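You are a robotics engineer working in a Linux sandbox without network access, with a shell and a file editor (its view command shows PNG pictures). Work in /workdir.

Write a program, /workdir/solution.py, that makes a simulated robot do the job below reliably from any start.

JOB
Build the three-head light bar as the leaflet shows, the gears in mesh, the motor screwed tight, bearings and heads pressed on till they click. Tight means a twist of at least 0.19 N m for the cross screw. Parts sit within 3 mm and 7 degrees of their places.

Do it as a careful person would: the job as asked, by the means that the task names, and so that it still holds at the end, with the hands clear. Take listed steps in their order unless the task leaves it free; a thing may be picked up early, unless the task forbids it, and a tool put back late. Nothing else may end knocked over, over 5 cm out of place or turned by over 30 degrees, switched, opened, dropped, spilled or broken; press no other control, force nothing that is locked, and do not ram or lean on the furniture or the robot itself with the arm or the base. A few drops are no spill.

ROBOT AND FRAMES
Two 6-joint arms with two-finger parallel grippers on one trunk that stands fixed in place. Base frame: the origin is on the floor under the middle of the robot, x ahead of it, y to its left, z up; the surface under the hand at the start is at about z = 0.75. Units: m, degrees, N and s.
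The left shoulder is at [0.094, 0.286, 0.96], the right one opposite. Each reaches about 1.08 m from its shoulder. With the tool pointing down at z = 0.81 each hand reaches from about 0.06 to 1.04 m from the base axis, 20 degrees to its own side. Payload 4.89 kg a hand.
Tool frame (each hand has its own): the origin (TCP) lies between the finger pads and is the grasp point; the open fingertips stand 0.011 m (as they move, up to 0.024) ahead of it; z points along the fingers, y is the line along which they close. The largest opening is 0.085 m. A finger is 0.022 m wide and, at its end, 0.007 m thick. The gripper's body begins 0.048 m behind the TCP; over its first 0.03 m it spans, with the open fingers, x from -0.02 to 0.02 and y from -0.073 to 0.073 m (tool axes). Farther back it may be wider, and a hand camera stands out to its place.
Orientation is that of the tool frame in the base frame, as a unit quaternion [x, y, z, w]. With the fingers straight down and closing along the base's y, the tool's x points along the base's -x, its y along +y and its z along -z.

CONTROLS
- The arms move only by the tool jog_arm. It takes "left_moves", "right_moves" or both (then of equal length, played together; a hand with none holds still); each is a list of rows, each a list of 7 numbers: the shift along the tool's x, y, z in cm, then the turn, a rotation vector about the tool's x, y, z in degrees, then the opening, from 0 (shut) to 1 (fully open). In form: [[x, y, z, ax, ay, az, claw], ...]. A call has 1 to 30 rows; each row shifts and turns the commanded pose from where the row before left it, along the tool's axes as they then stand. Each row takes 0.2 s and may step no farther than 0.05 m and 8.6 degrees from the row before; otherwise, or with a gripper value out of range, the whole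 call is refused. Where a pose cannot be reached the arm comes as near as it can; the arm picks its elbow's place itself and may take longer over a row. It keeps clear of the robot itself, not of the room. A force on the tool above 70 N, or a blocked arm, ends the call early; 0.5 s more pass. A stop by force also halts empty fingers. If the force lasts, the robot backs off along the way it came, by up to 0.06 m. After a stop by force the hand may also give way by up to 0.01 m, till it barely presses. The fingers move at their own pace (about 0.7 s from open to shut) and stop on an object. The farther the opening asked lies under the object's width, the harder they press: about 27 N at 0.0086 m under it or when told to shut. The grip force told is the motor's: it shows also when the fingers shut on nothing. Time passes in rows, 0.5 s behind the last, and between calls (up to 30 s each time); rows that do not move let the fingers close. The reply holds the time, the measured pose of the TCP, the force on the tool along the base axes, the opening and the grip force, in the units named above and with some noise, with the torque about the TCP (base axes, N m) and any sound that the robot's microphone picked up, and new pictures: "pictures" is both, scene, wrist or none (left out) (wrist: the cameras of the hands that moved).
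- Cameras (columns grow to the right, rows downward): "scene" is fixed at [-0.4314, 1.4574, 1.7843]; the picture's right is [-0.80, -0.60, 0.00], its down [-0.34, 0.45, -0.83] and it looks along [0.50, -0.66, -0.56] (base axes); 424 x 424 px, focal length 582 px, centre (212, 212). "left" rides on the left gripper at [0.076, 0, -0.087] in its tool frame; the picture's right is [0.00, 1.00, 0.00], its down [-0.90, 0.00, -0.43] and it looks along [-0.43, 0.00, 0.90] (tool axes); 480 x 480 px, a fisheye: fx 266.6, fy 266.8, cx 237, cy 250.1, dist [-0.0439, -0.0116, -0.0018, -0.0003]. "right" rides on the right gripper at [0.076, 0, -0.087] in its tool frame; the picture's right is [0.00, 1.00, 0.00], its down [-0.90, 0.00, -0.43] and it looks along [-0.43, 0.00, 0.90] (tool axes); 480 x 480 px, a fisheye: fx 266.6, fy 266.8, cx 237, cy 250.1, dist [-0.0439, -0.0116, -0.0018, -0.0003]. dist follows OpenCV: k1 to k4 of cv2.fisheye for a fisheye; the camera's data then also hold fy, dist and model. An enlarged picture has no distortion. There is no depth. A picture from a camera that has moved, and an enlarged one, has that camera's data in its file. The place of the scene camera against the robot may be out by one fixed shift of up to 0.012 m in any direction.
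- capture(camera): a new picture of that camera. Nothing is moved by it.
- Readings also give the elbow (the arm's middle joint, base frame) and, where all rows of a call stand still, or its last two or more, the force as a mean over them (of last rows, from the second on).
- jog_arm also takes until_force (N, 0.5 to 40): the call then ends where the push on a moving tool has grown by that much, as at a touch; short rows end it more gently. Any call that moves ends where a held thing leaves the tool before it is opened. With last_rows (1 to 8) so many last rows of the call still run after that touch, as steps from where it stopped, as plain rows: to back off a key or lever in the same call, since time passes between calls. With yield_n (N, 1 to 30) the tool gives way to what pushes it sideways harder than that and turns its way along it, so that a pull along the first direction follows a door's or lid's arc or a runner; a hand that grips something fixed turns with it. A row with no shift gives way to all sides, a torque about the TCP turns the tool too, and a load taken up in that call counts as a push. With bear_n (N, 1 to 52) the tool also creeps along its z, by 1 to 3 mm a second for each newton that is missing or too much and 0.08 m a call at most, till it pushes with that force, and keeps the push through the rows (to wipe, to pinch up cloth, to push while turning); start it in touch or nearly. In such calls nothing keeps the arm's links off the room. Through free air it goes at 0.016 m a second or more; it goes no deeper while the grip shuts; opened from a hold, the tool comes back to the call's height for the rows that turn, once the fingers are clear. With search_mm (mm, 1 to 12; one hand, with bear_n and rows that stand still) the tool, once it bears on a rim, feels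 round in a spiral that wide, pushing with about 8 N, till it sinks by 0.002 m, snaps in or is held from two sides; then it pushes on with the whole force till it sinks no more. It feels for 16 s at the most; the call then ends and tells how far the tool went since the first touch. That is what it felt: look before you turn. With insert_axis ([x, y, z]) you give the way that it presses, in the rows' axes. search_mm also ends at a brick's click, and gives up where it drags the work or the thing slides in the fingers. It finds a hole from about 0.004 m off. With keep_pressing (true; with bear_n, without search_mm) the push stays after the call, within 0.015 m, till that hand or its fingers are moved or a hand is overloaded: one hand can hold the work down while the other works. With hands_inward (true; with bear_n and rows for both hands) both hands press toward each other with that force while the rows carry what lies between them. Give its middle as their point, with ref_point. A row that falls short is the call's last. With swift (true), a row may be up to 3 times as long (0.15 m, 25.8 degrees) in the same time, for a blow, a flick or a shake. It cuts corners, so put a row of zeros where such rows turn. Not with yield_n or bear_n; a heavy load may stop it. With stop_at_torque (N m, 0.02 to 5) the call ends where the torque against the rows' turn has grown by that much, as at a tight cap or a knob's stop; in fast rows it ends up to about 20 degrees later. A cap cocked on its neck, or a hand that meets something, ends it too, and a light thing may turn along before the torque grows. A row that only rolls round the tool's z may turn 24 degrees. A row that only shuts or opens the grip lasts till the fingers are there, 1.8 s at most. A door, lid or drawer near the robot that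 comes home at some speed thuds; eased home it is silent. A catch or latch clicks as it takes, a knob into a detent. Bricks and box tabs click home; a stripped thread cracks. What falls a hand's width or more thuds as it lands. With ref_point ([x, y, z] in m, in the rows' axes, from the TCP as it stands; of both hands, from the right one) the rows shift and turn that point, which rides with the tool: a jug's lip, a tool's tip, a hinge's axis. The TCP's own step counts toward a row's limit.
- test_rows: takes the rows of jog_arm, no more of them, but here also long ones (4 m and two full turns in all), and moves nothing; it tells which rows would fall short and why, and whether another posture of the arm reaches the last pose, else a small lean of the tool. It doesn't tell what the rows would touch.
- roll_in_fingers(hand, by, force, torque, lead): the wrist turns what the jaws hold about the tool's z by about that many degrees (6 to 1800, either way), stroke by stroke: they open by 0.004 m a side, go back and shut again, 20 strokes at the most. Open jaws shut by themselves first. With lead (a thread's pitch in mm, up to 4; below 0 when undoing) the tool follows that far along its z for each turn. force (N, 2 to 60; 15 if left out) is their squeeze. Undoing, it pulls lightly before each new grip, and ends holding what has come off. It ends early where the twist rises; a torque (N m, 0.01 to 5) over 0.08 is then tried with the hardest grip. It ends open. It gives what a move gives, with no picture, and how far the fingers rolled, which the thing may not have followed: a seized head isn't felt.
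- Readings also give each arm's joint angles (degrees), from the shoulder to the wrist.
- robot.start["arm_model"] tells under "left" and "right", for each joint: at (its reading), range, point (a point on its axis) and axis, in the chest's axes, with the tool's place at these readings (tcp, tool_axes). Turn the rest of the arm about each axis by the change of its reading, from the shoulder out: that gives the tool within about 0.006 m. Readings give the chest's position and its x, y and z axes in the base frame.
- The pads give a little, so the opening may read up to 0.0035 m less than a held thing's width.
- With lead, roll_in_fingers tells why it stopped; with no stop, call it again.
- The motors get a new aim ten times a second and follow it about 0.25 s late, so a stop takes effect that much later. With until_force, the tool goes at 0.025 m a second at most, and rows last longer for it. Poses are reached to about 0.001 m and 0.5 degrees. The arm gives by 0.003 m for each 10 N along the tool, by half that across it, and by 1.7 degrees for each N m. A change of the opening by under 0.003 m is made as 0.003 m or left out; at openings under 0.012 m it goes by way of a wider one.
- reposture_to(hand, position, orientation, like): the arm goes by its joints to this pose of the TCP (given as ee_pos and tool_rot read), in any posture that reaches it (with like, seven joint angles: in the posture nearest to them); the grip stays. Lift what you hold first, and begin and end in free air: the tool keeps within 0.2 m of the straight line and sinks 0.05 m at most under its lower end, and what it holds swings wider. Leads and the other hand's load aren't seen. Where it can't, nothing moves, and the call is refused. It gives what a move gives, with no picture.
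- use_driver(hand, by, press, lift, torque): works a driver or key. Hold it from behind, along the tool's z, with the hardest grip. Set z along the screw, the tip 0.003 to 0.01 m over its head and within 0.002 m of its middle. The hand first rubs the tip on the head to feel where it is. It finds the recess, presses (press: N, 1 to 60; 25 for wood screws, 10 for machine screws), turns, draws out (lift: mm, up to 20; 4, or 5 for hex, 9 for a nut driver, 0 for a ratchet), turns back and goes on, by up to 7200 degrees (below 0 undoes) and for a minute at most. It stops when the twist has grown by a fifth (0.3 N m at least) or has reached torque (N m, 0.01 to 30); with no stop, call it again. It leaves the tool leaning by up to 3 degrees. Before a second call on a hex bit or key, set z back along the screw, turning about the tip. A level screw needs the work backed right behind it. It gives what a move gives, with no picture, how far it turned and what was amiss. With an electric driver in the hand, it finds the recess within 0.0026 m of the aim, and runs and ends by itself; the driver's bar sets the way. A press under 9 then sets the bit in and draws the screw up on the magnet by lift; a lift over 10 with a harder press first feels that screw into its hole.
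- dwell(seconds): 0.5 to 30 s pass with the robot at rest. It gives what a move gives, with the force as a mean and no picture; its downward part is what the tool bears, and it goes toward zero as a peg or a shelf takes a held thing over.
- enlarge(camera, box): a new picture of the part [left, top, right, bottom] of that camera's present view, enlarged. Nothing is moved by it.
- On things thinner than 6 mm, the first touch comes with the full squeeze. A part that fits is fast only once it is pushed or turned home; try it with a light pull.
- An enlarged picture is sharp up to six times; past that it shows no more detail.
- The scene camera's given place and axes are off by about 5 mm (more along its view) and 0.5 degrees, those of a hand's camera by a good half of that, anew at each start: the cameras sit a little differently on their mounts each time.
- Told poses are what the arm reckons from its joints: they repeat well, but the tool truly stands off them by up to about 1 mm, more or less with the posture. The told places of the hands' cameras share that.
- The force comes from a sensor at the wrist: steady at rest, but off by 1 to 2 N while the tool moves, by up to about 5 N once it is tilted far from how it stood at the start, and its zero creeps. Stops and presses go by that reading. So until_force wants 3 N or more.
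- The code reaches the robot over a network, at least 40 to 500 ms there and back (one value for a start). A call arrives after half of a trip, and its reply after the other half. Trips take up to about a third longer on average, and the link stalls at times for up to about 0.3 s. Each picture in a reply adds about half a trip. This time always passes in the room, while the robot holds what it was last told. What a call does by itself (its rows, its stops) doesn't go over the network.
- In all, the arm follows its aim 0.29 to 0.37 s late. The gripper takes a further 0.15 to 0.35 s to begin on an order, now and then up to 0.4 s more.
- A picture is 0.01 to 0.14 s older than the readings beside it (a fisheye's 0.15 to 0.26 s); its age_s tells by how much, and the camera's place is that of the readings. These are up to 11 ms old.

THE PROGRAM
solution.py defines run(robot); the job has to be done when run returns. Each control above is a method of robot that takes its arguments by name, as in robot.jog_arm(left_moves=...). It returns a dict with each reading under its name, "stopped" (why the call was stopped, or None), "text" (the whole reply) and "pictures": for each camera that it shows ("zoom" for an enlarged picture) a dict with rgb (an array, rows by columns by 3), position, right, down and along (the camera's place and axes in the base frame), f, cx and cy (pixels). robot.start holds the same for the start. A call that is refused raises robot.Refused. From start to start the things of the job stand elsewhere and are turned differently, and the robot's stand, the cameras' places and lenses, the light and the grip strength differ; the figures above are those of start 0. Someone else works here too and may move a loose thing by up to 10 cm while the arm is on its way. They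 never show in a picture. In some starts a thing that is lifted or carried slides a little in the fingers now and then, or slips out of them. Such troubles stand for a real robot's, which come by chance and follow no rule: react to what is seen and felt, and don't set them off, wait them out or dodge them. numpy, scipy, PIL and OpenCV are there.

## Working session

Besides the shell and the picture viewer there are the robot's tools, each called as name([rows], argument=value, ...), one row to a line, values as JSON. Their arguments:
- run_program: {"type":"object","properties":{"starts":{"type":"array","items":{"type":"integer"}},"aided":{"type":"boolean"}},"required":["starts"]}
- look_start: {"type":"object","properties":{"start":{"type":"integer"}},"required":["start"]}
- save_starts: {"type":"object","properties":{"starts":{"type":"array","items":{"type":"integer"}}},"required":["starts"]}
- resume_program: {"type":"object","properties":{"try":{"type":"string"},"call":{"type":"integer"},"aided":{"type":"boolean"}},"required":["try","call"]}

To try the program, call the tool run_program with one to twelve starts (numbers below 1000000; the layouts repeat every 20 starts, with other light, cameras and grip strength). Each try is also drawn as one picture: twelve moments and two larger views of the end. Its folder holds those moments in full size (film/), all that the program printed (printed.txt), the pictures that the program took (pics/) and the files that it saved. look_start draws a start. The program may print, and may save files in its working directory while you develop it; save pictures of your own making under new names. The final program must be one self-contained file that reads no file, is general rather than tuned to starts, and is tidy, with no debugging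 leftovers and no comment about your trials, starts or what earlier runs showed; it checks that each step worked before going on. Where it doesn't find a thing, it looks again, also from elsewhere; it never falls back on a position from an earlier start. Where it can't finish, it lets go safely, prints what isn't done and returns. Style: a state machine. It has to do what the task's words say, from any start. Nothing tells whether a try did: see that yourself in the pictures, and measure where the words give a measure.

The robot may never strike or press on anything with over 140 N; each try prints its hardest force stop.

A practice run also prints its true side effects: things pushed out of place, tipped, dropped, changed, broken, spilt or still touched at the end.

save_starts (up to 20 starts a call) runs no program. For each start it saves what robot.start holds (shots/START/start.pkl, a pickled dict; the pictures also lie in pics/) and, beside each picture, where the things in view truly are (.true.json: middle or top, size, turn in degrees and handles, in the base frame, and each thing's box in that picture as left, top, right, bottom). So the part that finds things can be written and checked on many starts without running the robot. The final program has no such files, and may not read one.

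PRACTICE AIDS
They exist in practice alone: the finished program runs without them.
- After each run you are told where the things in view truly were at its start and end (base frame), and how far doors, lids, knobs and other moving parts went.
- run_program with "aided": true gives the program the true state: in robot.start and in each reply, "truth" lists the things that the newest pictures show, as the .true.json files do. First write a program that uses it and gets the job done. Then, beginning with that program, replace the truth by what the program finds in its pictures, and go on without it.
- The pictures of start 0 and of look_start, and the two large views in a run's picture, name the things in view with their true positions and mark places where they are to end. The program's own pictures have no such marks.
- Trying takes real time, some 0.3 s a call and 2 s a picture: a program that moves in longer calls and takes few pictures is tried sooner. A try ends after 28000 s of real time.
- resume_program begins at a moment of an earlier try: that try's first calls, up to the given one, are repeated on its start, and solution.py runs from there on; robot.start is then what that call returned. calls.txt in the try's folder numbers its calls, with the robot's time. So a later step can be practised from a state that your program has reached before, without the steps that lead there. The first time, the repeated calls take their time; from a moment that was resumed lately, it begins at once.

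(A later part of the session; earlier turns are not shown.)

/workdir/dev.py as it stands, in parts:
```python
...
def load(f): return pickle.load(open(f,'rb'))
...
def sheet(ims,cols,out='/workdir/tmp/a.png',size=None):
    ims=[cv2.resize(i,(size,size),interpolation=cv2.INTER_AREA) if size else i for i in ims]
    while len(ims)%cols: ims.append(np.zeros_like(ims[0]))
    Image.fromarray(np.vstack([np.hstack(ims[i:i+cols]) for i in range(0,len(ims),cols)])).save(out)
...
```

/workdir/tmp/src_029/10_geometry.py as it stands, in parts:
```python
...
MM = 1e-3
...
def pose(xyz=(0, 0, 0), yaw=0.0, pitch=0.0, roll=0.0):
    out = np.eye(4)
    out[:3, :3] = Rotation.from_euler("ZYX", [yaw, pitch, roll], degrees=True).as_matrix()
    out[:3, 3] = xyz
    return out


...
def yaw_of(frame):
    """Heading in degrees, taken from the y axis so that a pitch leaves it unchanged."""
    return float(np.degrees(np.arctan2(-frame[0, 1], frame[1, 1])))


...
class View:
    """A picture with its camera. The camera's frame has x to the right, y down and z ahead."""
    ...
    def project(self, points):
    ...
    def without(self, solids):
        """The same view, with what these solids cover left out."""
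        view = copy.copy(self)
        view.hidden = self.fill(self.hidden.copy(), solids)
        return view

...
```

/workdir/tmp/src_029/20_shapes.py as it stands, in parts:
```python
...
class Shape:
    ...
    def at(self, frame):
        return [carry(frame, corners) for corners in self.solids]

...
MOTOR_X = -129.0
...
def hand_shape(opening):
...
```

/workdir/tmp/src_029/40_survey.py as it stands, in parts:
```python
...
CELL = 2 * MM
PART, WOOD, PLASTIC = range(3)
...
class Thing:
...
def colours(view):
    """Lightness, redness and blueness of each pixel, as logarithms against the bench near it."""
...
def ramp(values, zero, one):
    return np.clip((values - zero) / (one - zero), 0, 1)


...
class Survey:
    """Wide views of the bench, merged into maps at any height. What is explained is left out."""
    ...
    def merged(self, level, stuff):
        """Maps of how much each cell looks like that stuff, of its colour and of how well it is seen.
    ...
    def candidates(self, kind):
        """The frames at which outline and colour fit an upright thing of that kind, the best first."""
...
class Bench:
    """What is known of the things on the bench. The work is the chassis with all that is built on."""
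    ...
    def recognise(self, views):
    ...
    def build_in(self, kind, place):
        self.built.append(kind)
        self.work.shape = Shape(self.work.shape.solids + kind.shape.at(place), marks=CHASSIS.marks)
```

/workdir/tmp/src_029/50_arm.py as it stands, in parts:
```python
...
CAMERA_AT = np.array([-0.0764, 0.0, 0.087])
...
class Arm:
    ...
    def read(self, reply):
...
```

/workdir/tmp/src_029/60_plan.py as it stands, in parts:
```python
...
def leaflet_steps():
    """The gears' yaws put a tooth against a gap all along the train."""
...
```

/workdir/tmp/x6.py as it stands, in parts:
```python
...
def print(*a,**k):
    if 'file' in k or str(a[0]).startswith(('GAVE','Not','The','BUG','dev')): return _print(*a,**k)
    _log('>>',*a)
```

```bash
cd /workdir; sed -n '/^class View/,/^def /p' src/30_fit* ; sed -n 156,247p src/70_job*; cat runs/031_start72/pics/804_left.json; sed -n 785,845p runs/031_start72/calls.txt | tr '\n' ';'; grep -n "def wide_view" -A22 src/50_arm*; grep -n "def leaflet_steps" -A25 src/60_plan*
```

```text
class Job:
    def __init__(self, robot):
        self.robot = robot
        self.arms = [Arm(robot, side) for side in ("left", "right")]
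        self.arm = self.arms[0]                     # the one now at work
        self.bench = Bench([View(arm.lens) for arm in self.arms])
        self.steps = leaflet_steps()                # those still to do
        self.views = {}                             # of the last survey, by arm
        self.calibrated = False
        self.grasp = self.find_grasp = None         # the grip in use, and the function that chose it
        self.setbacks = 0                           # in this step
        self.retries = 0                            # with the thing now held
        self.near_place = False                     # whether a part may have been left at this step's place
        self.searched = False                       # for missing parts, since the last survey
        self.turned = 0                             # degrees, at this step's screw
        self.bit_offset = np.zeros(3)               # from where the driver's tip is seen to where it is felt

    @property
    def step(self):
        return self.steps[0]

    @property
    def handling(self):
        return HANDLING[self.step.kind]

    @property
    def site(self):
        return self.bench.work.frame @ self.step.place

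    @property
    def end_site(self):
        """Where the part is once its step is done."""
        return shifted(self.site, (0 if self.handling.press else self.handling.proud) * MM * UP)

    @property
    def clicked(self):
        return any(arm.clicks for arm in self.arms)

    def arms_near(self, frame):
        return sorted(self.arms, key=lambda arm: arm.range_to(frame))

    def run(self):
        state = State.SURVEY
        while state is not None:
            if self.setbacks > SETBACKS_PER_STEP and state is not State.RECOVER:
                state = State.GIVE_UP
            try:
                state = getattr(self, state.name.lower())()
            except Exception as trouble:        # a failed check, a refused call or a picture that makes no sense
                print(f"{state.name.lower()}: {trouble}")
                self.setbacks += 1
                if state is State.FETCH and self.setbacks > 1:
                    self.bench.failed_grips.append(self.grasp.frame)
                state = State.RECOVER if self.setbacks < SETBACKS_PER_STEP + 4 else None
        print("Not done: " + ", ".join(step.text for step in self.steps) if self.steps else "The light bar is built.")

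    def step_done(self, remark=""):
        print("done:", self.steps.pop(0).text, remark)
        self.setbacks = self.retries = self.turned = 0
        self.near_place = self.searched = False
        self.bench.failed_grips.clear()
        for arm in self.arms:
            arm.clicks = 0
        return State.CHOOSE if self.steps else State.REVIEW

    def part_done(self):
        self.bench.build_in(self.step.kind, self.step.place)
        return self.step_done("(it clicked)" if self.clicked else "")

    # -- moving about

    def travel(self, goal):
        self.arm.follow(route(self.bench, self.arm, goal), rest=3)

    def use(self, arm):
        """Takes an arm into use; the other is turned away to its own side."""
        for other in self.arms:
            outward = pose(yaw=55 * np.sign(other.base[1]))
            parked = shifted(outward, other.base + carry(outward, (0.4, 0, 0.1)))
            if other is not arm and apart(other.frame, parked) > 0.03:
                self.arm = other
                self.travel(parked)
        self.arm = arm or self.arm

    def let_go(self, rise):
        arm = self.arm
        arm.load = None
        arm.set_opening(self.grasp.width + 0.01)
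        arm.follow([arm.aim @ pose(rise * UP)], stride=0.02, rest=3)

    # -- getting to know the bench

{"position": [0.4274, 0.3315, 1.0913], "right": [-0.0004, 1.0, -0.0001], "down": [0.9034, 0.0005, 0.4288], "along": [0.4288, 0.0001, -0.9034], "f": 266.6, "cx": 237.0, "cy": 250.1, "fy": 266.8, "dist": [-0.0439, -0.0116, -0.0018, -0.0003], "model": "fisheye", "age_s": 0.254}785 1746.3 s enlarge;786 1752.1 s jog_arm;787 1752.3 s enlarge;788 1789.3 s jog_arm;789 1791.5 s jog_arm;790 1791.7 s enlarge;791 1797.1 s jog_arm;792 1797.3 s enlarge;793 1802.8 s jog_arm;794 1803.0 s enlarge;795 1840.0 s jog_arm;796 1842.1 s jog_arm;797 1842.3 s enlarge;798 1847.8 s jog_arm;799 1848.0 s enlarge;800 1853.6 s jog_arm;801 1853.8 s enlarge;802 1885.6 s jog_arm;803 1887.9 s jog_arm;804 1893.5 s jog_arm;805 1893.7 s capture;806 1897.1 s jog_arm;807 1897.3 s capture;808 1900.8 s jog_arm;809 1901.0 s capture;810 1904.4 s jog_arm;811 1904.6 s capture;812 1908.0 s jog_arm;813 1908.3 s capture;814 1911.7 s jog_arm;815 1911.9 s capture;816 1915.5 s jog_arm;817 1915.7 s capture;818 1919.1 s jog_arm;819 1919.3 s capture;820 1922.6 s jog_arm;821 1922.8 s capture;822 1928.0 s jog_arm;823 1935.0 s jog_arm;824 1935.2 s capture;825 1938.6 s jog_arm;826 1938.8 s capture;827 1941.9 s jog_arm;828 1942.1 s capture;829 1945.3 s jog_arm;830 1945.5 s capture;831 1948.7 s jog_arm;832 1948.9 s capture;833 1952.4 s jog_arm;834 1952.6 s capture;835 1956.2 s jog_arm;836 1956.4 s capture;837 1959.8 s jog_arm;838 1960.0 s capture;839 1963.5 s jog_arm;840 1963.7 s capture;841 1980.8 s jog_arm;842 1987.7 s jog_arm;843 1989.0 s jog_arm;844 1989.2 s enlarge;845 1995.1 s jog_arm;200:    def wide_view(self):
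201-        view = self._view(self.robot.capture(camera=self.side)["pictures"][self.side])
202-        return view.without(self.load.shape.at(self.frame @ self.held)) if self.load else view
203-
204-    def close_view(self, points, margin):
205-        """An enlarged picture that shows the points with a margin round them."""
206-        camera = View(self.lens, self.frame @ self.mount @ self.mount_error)
207-        points = np.atleast_2d(points)
208-        pixels = camera.project(points)
209-        extra = margin * camera.pixels_per_metre(points.mean(0))
210-        low = np.clip(pixels.min(0) - extra, (95, 45), (355, 400))
211-        high = np.clip(pixels.max(0) + extra, low + 30, (385, 430))
212-        reply = self.robot.enlarge(camera=self.side, box=[int(round(v)) for v in (*low, *high)])
213-        return self._view(reply["pictures"]["zoom"])
71:def leaflet_steps():
72-    """The gears' yaws put a tooth against a gap all along the train."""
73-    def parts(kind, places, yaws=(90, -90)):
74-        return [Step(f"{kind.name} {number}", kind, State.ALIGN, pose(np.multiply(place[:3], MM), place[3]), yaws)
75-                for number, place in enumerate(places, 1)]
76-
77-    screws = parts(screw, [(x, y, 49.9, 0) for x, y in POSTS])
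78-    drives = [Step(f"{step.text} tight", driver, State.DRIVE, step.place, (0,)) for step in screws]
79-    return [*parts(bearing, [(x, 0, 33, 0) for x in SEATS_X]),
80-            *parts(spindle, [(x, 0, 35, 0) for x in SEATS_X]),
81-            *parts(idler, [(x, 0, 45, 10) for x in IDLERS_X], (0, 180)),
82-            *parts(sleeve, [(x, y, 33, 0) for x, y in POSTS]),
83-            *parts(motor, [(MOTOR_X, 0, 45, 0)], (0,)),
84-            *screws, *drives, Step("driver back in its stand", driver, State.STOW, pose(), ()),
85-            *parts(head, [(x, 0, 95, 0) for x in SEATS_X]),
86-            *parts(block, [(x, 0, 8, -90 * np.sign(x)) for x in ENDS_X])]
87-
88-
89-# ---------------------------------------------------------------------------------------------
90-# Choosing grips, places and ways
91-# ---------------------------------------------------------------------------------------------
92-
93-@dataclass
94-class Grasp:
95-    arm: Arm
96-    thing: Thing
```

```bash
cd /workdir; grep -n "^class View" -A45 src/*.py | cut -d- -f3- | head -60; grep -n "def _view" -A8 src/50_arm*; cat > tmp/t80.py <<'E'
exec(open('/workdir/dev.py').read())
def pic(run,n,side):
    P=json.load(open(f'/workdir/runs/{run}/pics/{n:03d}_{side}.json')); P['rgb']=np.array(Image.open(f'/workdir/runs/{run}/pics/{n:03d}_{side}.png').convert('RGB')); return P
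run='031_start72'
sheet([pic(run,n,'left')['rgb'] for n in range(804,821,2)],3)
E
python3 tmp/t80.py
```

```text
src/10_geometry.py:97:class View:
    """A picture with its camera. The camera's frame has x to the right, y down and z ahead."""

    def __init__(self, picture, frame=None):
        self.picture = picture
        self.frame = self.told_frame(picture) if frame is None else frame
        self.focal = np.array([picture["f"], picture.get("fy", picture["f"])])
        self.centre = np.array([picture["cx"], picture["cy"]]) - 0.5
        self.dist = picture["dist"] if picture.get("model") == "fisheye" else None
        self.size = picture["rgb"].shape[0]
        self.hidden = np.zeros((self.size, self.size), np.uint8)

    @staticmethod
    def told_frame(picture):
        out = np.eye(4)
        axes = np.array([picture["right"], picture["down"], picture["along"]]).T
        out[:3, :3] = Rotation.from_matrix(axes).as_matrix()
        out[:3, 3] = picture["position"]
        return out

    @property
    def eye(self):
        return self.frame[:3, 3]

    def smooth(self, sigma):
        return cv2.GaussianBlur(self.picture["rgb"].astype(np.float32), (0, 0), sigma)

    def _bend(self, angle):
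        return 1 + np.polyval([*self.dist[::-1], 0], angle ** 2)

    def project(self, points):
        local = (points - self.eye) @ self.frame[:3, :3]
        if self.dist is None:
            flat = local[..., :2] / np.maximum(local[..., 2:], 5 * MM)
        else:
            off = np.linalg.norm(local[..., :2], axis=-1, keepdims=True) + 1e-12
            angle = np.minimum(np.arctan2(off, local[..., 2:]), 1.5)
            flat = local[..., :2] / off * angle * self._bend(angle)
        return flat * self.focal + self.centre

    def pixels_per_metre(self, point):
        return self.focal[0] / length(point - self.eye)

    def fill(self, mask, solids):
        """Paints convex solids, given by their corners, into a mask of the picture's size."""
        for corners in solids:
195:    def _view(self, picture):
196-        camera = View.told_frame(picture)
197-        camera[:3, 3] = carry(self.frame, CAMERA_AT)
198-        return View(picture, camera @ self.mount_error).without(hand_shape(self.width).at(self.frame)[:-2])
199-
200-    def wide_view(self):
201-        view = self._view(self.robot.capture(camera=self.side)["pictures"][self.side])
202-        return view.without(self.load.shape.at(self.frame @ self.held)) if self.load else view
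203-
```

View /workdir/tmp/a.png

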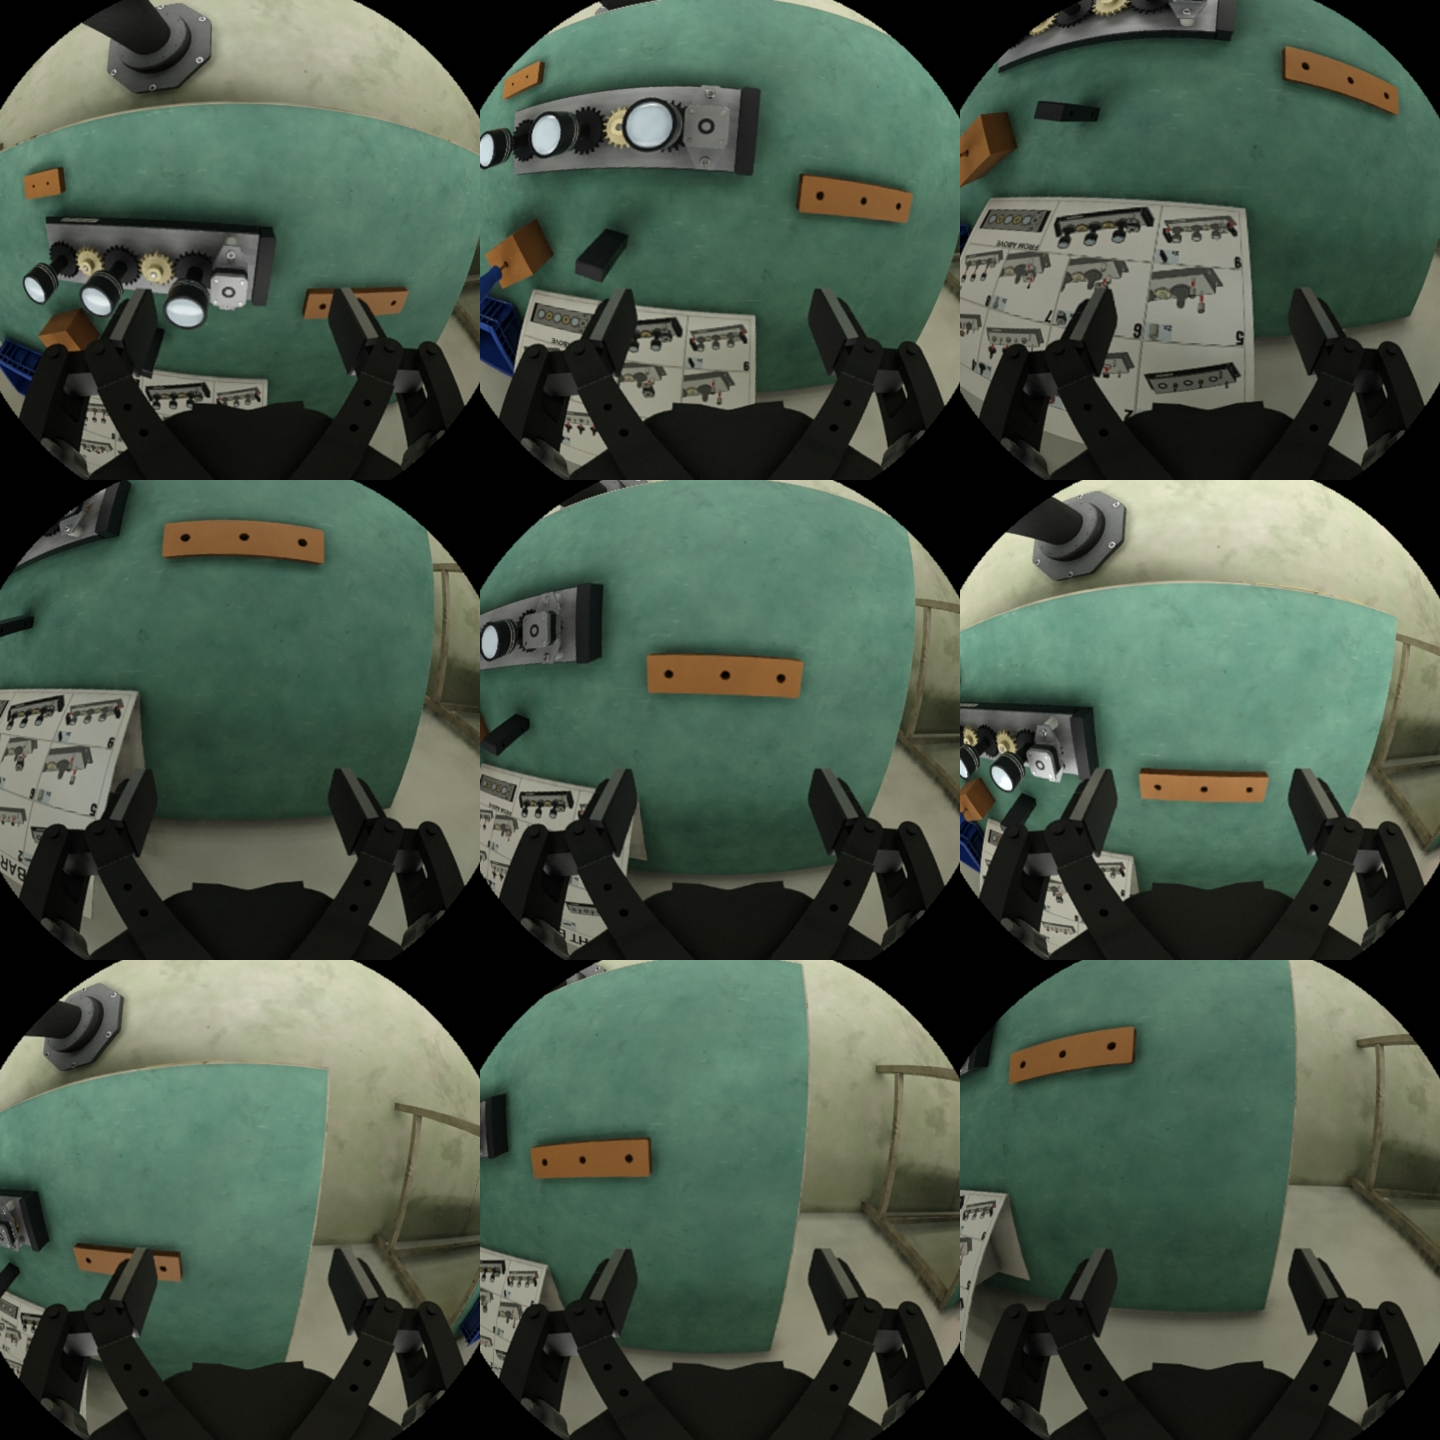

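```bash
cd /workdir; cmp solution.py tmp/final_031.py && echo same; sed -n 700,987p runs/031_start72/calls.txt | awk '{printf "%s:%s ", $1, substr($4,1,3)}'; echo; ls runs/031_start72/pics/*.png | sed 's/.*\///;s/.png//' | sort -n | tail -150 | tr '\n' ' '
```

```text
same
700:jog 701:jog 702:jog 703:jog 704:jog 705:jog 706:jog 707:enl 708:jog 709:cap 710:enl 711:jog 712:jog 713:jog 714:jog 715:jog 716:enl 717:enl 718:jog 719:jog 720:jog 721:jog 722:jog 723:jog 724:jog 725:jog 726:jog 727:jog 728:jog 729:enl 730:jog 731:cap 732:enl 733:jog 734:jog 735:jog 736:jog 737:jog 738:jog 739:jog 740:jog 741:jog 742:jog 743:jog 744:cap 745:jog 746:cap 747:jog 748:cap 749:jog 750:cap 751:jog 752:cap 753:jog 754:cap 755:jog 756:cap 757:jog 758:cap 759:jog 760:cap 761:jog 762:jog 763:cap 764:jog 765:cap 766:jog 767:cap 768:jog 769:cap 770:jog 771:cap 772:jog 773:cap 774:jog 775:cap 776:jog 777:cap 778:jog 779:cap 780:jog 781:jog 782:jog 783:enl 784:jog 785:enl 786:jog 787:enl 788:jog 789:jog 790:enl 791:jog 792:enl 793:jog 794:enl 795:jog 796:jog 797:enl 798:jog 799:enl 800:jog 801:enl 802:jog 803:jog 804:jog 805:cap 806:jog 807:cap 808:jog 809:cap 810:jog 811:cap 812:jog 813:cap 814:jog 815:cap 816:jog 817:cap 818:jog 819:cap 820:jog 821:cap 822:jog 823:jog 824:cap 825:jog 826:cap 827:jog 828:cap 829:jog 830:cap 831:jog 832:cap 833:jog 834:cap 835:jog 836:cap 837:jog 838:cap 839:jog 840:cap 841:jog 842:jog 843:jog 844:enl 845:jog 846:enl 847:jog 848:enl 849:jog 850:jog 851:enl 852:jog 853:enl 854:jog 855:enl 856:jog 857:jog 858:enl 859:jog 860:enl 861:jog 862:enl 863:jog 864:jog 865:jog 866:cap 867:jog 868:cap 869:jog 870:cap 871:jog 872:cap 873:jog 874:cap 875:jog 876:cap 877:jog 878:cap 879:jog 880:cap 881:jog 882:cap 883:jog 884:jog 885:cap 886:jog 887:cap 888:jog 889:cap 890:jog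 891:cap 892:jog 893:cap 894:jog 895:cap 896:jog 897:cap 898:jog 899:cap 900:jog 901:cap 902:jog 903:jog 904:jog 905:enl 906:jog 907:enl 908:jog 909:enl 910:jog 911:jog 912:enl 913:jog 914:enl 915:jog 916:enl 917:jog 918:jog 919:enl 920:jog 921:enl 922:jog 923:enl 924:jog 925:jog 926:jog 927:cap 928:jog 929:cap 930:jog 931:cap 932:jog 933:cap 934:jog 935:cap 936:jog 937:cap 938:jog 939:cap 940:jog 941:cap 942:jog 943:cap 944:jog 945:jog 946:cap 947:jog 948:cap 949:jog 950:cap 951:jog 952:cap 953:jog 954:cap 955:jog 956:cap 957:jog 958:cap 959:jog 960:cap 961:jog 962:cap 963:jog 964:jog 965:jog 966:enl 967:jog 968:enl 969:jog 970:enl 971:jog 972:jog 973:enl 974:jog 975:enl 976:jog 977:enl 978:jog 979:jog 980:enl 981:jog 982:enl 983:jog 984:enl 985:jog 986:jog 987:jog 
628_zoom 636_left 637_zoom 645_zoom 646_zoom 661_zoom 663_left 664_zoom 676_left 678_left 680_left 682_left 685_left 687_left 689_left 691_left 693_left 696_right 698_right 700_right 702_right 704_right 706_right 708_right 710_right 712_right 717_zoom 725_zoom 726_zoom 740_zoom 742_left 743_zoom 749_zoom 750_zoom 766_zoom 768_left 769_zoom 775_zoom 776_zoom 788_zoom 790_left 791_zoom 804_left 806_left 808_left 810_left 812_left 814_left 816_left 818_left 820_left 823_right 825_right 827_right 829_right 831_right 833_right 835_right 837_right 839_right 844_zoom 846_zoom 848_zoom 851_zoom 853_zoom 855_zoom 859_zoom 861_zoom 863_zoom 867_left 869_left 871_left 873_left 875_left 877_left 879_left 881_left 883_left 886_right 889_right 891_right 893_right 895_right 897_right 899_right 901_right 903_right 907_zoom 909_zoom 911_zoom 914_zoom 917_zoom 919_zoom 922_zoom 924_zoom 926_zoom 930_left 932_left 935_left 937_left 939_left 941_left 943_left 945_left 947_left 950_right 952_right 954_right 956_right 958_right 960_right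 962_right 964_right 966_right 970_zoom 972_zoom 974_zoom 978_zoom 980_zoom 982_zoom 985_zoom 987_zoom 989_zoom 993_left 995_left 997_left 999_left 1001_left 1004_left 1006_left 1008_left 1010_left 1013_right 1015_right 1017_right 1019_right 1021_right 1023_right 1025_right 1027_right 1029_right 1033_zoom 1035_zoom 1037_zoom 1041_zoom 1043_zoom 1045_zoom 1048_zoom 1050_zoom 1052_zoom 
```

```bash
cd /workdir; grep -n "self.mount" src/50_arm* | head; cat > tmp/t80.py <<'E'
exec(open('/workdir/dev.py').read())
def pic(run,n,side):
    P=json.load(open(f'/workdir/runs/{run}/pics/{n:03d}_{side}.json')); P['rgb']=np.array(Image.open(f'/workdir/runs/{run}/pics/{n:03d}_{side}.png').convert('RGB')); return P
def wide(run,lo,hi):
    out=[]
    for n in range(lo,hi+1):
        for side in ('left','right'):
            if glob.glob(f'/workdir/runs/{run}/pics/{n:03d}_{side}.json'):
                v=View(pic(run,n,side)); hand=pose(v.eye-CAMERA_AT)
                out.append(v.without(hand_shape(.085).at(hand)[:-2]))
    return out
def bench_at(views,nsteps,guess):
    b=Bench(views); b.work=Thing(chassis,guess)
    for s in [s for s in leaflet_steps() if s.kind is not driver][:nsteps]: b.build_in(s.kind,s.place)
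    return b
if __name__=='__main__':
    run='031_start72'; ims=[]
    _cl=Survey.clutter
    def clutter(self):
        part, wood, plastic = (self.merged(8 * MM, stuff)[0] for stuff in (PART, WOOD, PLASTIC))
        t=part+wood+plastic; im=np.dstack([t,t,(t>.53)*1.0]); ims.append(cv2.resize((np.clip(im,0,1)*255).astype(np.uint8),(1300,700),interpolation=cv2.INTER_NEAREST))
        i,j=np.round((np.array([.75,.181])-self.grid[0,0,:2])/CELL).astype(int); print((t[i-6:i+7,j-12:j+13]*100).round().astype(int))
        return _cl(self)
    Survey.clutter=clutter
    for lo,hi in ((804,839),(867,903)):
        views=wide(run,lo,hi); print(len(views))
        b=Bench(views); s=Survey(views,b.low,b.high); F=s.candidates(chassis)[0]; print(F[:3,3],yaw_of(F))
        if (F@pose((MOTOR_X,0,0)))[1,3]<F[1,3]: F=F@pose(yaw=180)
        b=bench_at(views,17,F); b.recognise(views); print(b.work.frame[:3,3],yaw_of(b.work.frame))
        for t in b.loose: print(t.kind.name,t.middle,round(t.shape.reach*1000))
    sheet(ims,1)
E
python3 tmp/t80.py
```

```text
33:        self.mount = inverse(self.frame) @ View.told_frame(self.lens)
34:        self.mount_error = np.eye(4)
198:        return View(picture, camera @ self.mount_error).without(hand_shape(self.width).at(self.frame)[:-2])
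206:        camera = View(self.lens, self.frame @ self.mount @ self.mount_error)
18
[0.592 0.194 0.75 ] 85.50597381591798
[[ 1  1  2  6  4  3  1  0  1  3  2  2  2  1  0  0  0  0  0  0  0  0  0  0  0]
 [ 0  0  2  7 14 14  6  4  4  4  4  3 11 12  8  3  0  0  0  0  0  0  0  0  0]
 [ 0  0  2  5 14 19 15 10  9  8  5  5 21 28 24 19  4  0  0  0  0  0  0  0  0]
 [ 1  2  5  5  8 24 20 12 19 18 13 12 23 24 20 24 12  2  0  1  1  1  0  0  0]
 [ 2  3  6  4  9 26 21 18 20 18 18 22 28 29 23 18 12  5  3  5  6  7  2  0  0]
 [ 3  2  5  4  9 22 15  8 12 11 13 14 20 24 27 24 13  8 10 10  6 11  5  0  0]
 [ 7  5  6  7 13 16 14  7 11 14 15 13 12 16 24 28 24 19 19 17 15 13  7  3  0]
 [ 5  4  8 10 12 14 10  6 10 15 19 18 16 23 29 28 25 25 25 22 18 10  5  8  2]
 [ 4  3  4  4 10 11  7  5  6  8 14 18 22 24 28 28 17 19 26 29 20 16  4 10  5]
 [ 3  3  3  4  5  4  3  4  5  7 13 13 20 25 26 28 21 20 24 29 25 26  9 13  8]
 [ 3  3  3  4  4  3  4  4  5  6  9  7  8 11 24 24 21 25 24 21 25 25 15 20 15]
 [ 3  3  3  3  3  3  5  5  5  5  6  7  6 14 22 16 18 22 26 20 15 13 15 21 24]
 [ 3  3  3  3  3  4  5  5  5  6  7  9  6 16 17 14 13 14 23 19 12  7  8 15 18]]
[0.592 0.194 0.75 ] -94.49402618408203
spindle rack [0.686 0.539 0.758] 106
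driver stand [ 0.762 -0.005  0.785] 72
driver [ 0.762 -0.005  0.894] 53
screw rack [0.47  0.024 0.758] 50
18
[0.592 0.192 0.75 ] 85.50597381591798
[[ 5  2  0  0  1  0  0  0  3  4  2  0  0  0  0  0  0  0  0  0  0  0  0  0  0]
 [ 5  3  2  3  6  7  5  3  7  8  2  4  4  1  0  0  0  0  0  0  0  0  0  0  0]
 [ 4  5  6  5  6 15 16 13 17  8  4  6  7 10 10  7  4  3  1  0  0  0  0  0  0]
 [ 2  2  7  7  9 22 20 15 16  9  6  9 16 23 18 11 10  7  6  4  2  1  0  0  0]
 [ 0  0  3  7 18 22 18 11 12  9  7 11 18 20 14 10  9 13  8  3  3  3  0  0  0]
 [ 2  1  2  4 10 22 17 10  9  8  5 14 21 19 10 13  9  8  4  3  4  6  4  0  0]
 [ 2  3  4  5  5 16 14  8  8  6  6 13 14 20 12 14 20  7  4  8  7  5  5  0  0]
 [ 3  4  5  6  8  9  7  6  5  8 10 14 15 19 18 18 23 17 13  8  5  5 11  7  1]
 [ 3  4  4  5  4  3  3  4  4 10 10 18 19 24 27 18 15 26 23 10  8  7 15 15  3]
 [ 3  4  4  4  4  3  3  4  4  4 11 19 21 23 23 19 16 22 25  9 10 14 13 15 10]
 [ 3  4  4  4  4  4  4  4  4  4  5  7 11 17 17 15 17 22 26 13  7 16 15 13  9]
 [ 3  3  3  4  4  3  4  5  5  5  5  8 11 15 18 17 19 23 26 11  6 10 12 11  5]
 [ 3  3  3  3  4  3  4  5  5  6  7 11 11  9 15 17 20 21 16  9  8  9  8 10  5]]
[0.592 0.192 0.75 ] -94.49402618408203
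spindle rack [0.686 0.542 0.758] 106
driver stand [ 0.763 -0.005  0.785] 72
driver [ 0.763 -0.005  0.894] 53
screw rack [0.47  0.024 0.758] 50
```

View /workdir/tmp/a.png

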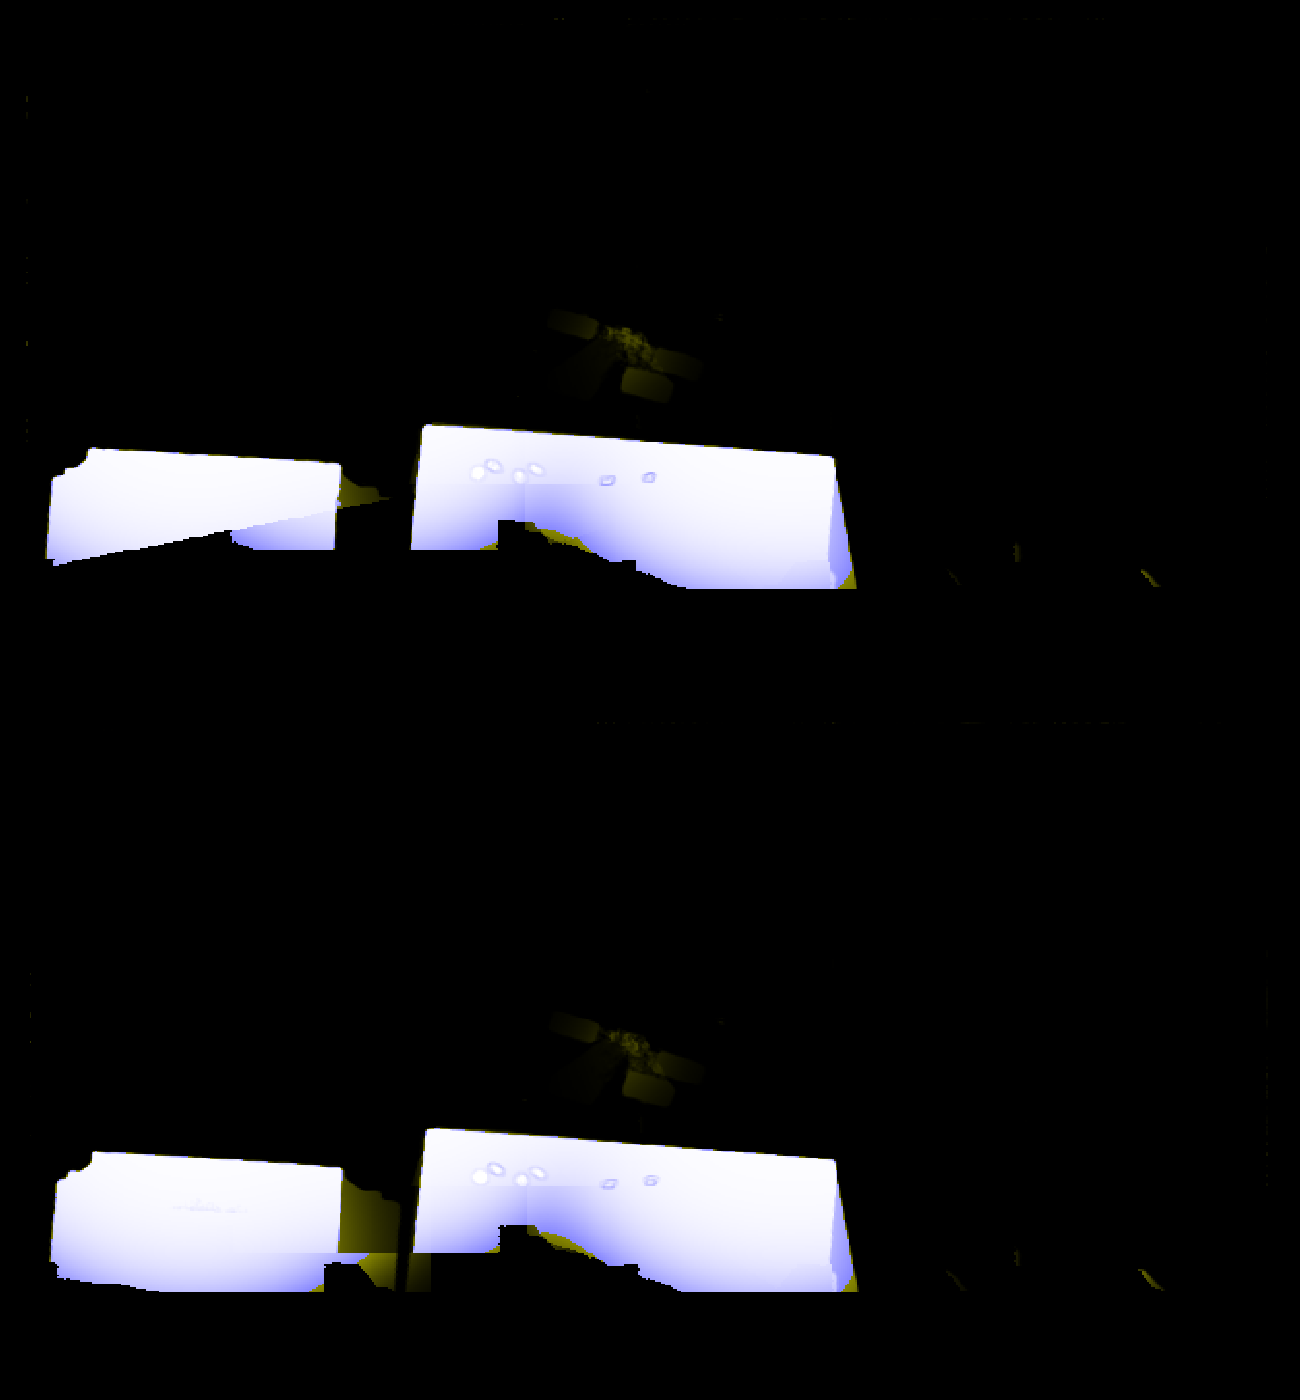

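```bash
cd /workdir; cat > tmp/t81.py <<'E'
__name__='x'; exec(open('/workdir/tmp/t80.py').read())
views=wide('031_start72',804,839); ims=[]
for v in [views[1],views[2],views[10],views[11]]:
    c=colours(v); p=v.project(np.array([.75,.181,.79])).round().astype(int); s=np.s_[max(0,p[1]-60):max(0,p[1]-60)+120,min(360,max(0,p[0]-60)):min(360,max(0,p[0]-60))+120]
    for z in (.76,.78,.8,.82,.85):
        q=v.project(np.array([.75,.181,z])).round().astype(int); print(z,v.picture['rgb'][q[1],q[0]],c[q[1],q[0]])
    g=lambda a,lo,hi: np.repeat((ramp(a,lo,hi)*255).astype(np.uint8)[...,None],3,2)
    ims+=[(255*(v.picture['rgb'][s]/255)**.6).astype(np.uint8),g(c[s][...,0],-1.5,0),g(c[s][...,1],0,.3)]
sheet(ims,3,size=300)
E
python3 tmp/t81.py; ls shots | wc -l; ls tmp/t*.py | tr '\n' ' '; ls -d runs/0[23]* | tr '\n' ' '
```

```text
0.76 [13 18 16] [-1.419  0.139  0.109]
0.78 [16 20 18] [-1.341  0.199  0.12 ]
0.8 [15 20 18] [-1.333  0.175  0.109]
0.82 [18 21 20] [-1.308  0.261  0.143]
0.85 [46 47 47] [-0.585  0.375  0.192]
0.76 [11 18 15] [-1.383  0.053  0.046]
0.78 [12 17 15] [-1.456  0.115  0.071]
0.8 [11 16 14] [-1.487  0.103  0.042]
0.82 [29 30 28] [-1.036  0.337  0.134]
0.85 [29 31 30] [-0.954  0.338  0.151]
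0.76 [17 25 21] [-1.224  0.091  0.053]
0.78 [18 24 23] [-1.247  0.137  0.107]
0.8 [16 24 21] [-1.266  0.115  0.082]
0.82 [15 22 20] [-1.332  0.089  0.093]
0.85 [53 53 54] [-0.543  0.383  0.175]
0.76 [14 21 20] [-1.346  0.091  0.098]
0.78 [15 22 20] [-1.32   0.101  0.083]
0.8 [14 22 20] [-1.355  0.057  0.087]
0.82 [17 22 21] [-1.364  0.171  0.1  ]
0.85 [35 37 36] [-0.964  0.35   0.158]
20
tmp/t1.py tmp/t10.py tmp/t11.py tmp/t12.py tmp/t13.py tmp/t14.py tmp/t15.py tmp/t16.py tmp/t17.py tmp/t18.py tmp/t2.py tmp/t20.py tmp/t21.py tmp/t22.py tmp/t3.py tmp/t30.py tmp/t31.py tmp/t32.py tmp/t33.py tmp/t4.py tmp/t40.py tmp/t41.py tmp/t42.py tmp/t43.py tmp/t44.py tmp/t45.py tmp/t46.py tmp/t47.py tmp/t48.py tmp/t49.py tmp/t5.py tmp/t50.py tmp/t51.py tmp/t52.py tmp/t53.py tmp/t54.py tmp/t6.py tmp/t60.py tmp/t61.py tmp/t62.py tmp/t63.py tmp/t7.py tmp/t70.py tmp/t71.py tmp/t8.py tmp/t80.py tmp/t81.py tmp/t9.py tmp/truth.py runs/020_start0 runs/020_start19 runs/020_start2 runs/020_start5 runs/021_start0 runs/021_start19 runs/021_start2 runs/021_start23 runs/021_start24 runs/021_start26 runs/021_start27 runs/021_start5 runs/022_start28 runs/022_start29 runs/022_start3 runs/022_start30 runs/022_start31 runs/022_start32 runs/022_start33 runs/022_start34 runs/022_start5 runs/023_start28 runs/023_start29 runs/023_start30 runs/023_start31 runs/023_start32 runs/023_start33 runs/023_start34 runs/023_start5 runs/024_start0 runs/024_start35 runs/024_start36 runs/024_start37 runs/024_start38 runs/024_start39 runs/024_start40 runs/024_start41 runs/024_start42 runs/024_start43 runs/024_start44 runs/024_start5 runs/025_start38 runs/026_start38 runs/027_start45 runs/027_start46 runs/027_start47 runs/027_start48 runs/028_start49 runs/028_start50 runs/028_start52 runs/028_start61 runs/029_start65 runs/029_start66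 runs/029_start67 runs/029_start68 runs/030_start53 runs/030_start54 runs/030_start55 runs/030_start56 runs/030_start57 runs/030_start58 runs/030_start59 runs/030_start71 runs/031_start60 runs/031_start62 runs/031_start63 runs/031_start64 runs/031_start69 runs/031_start70 runs/031_start72 runs/031_start81 
```

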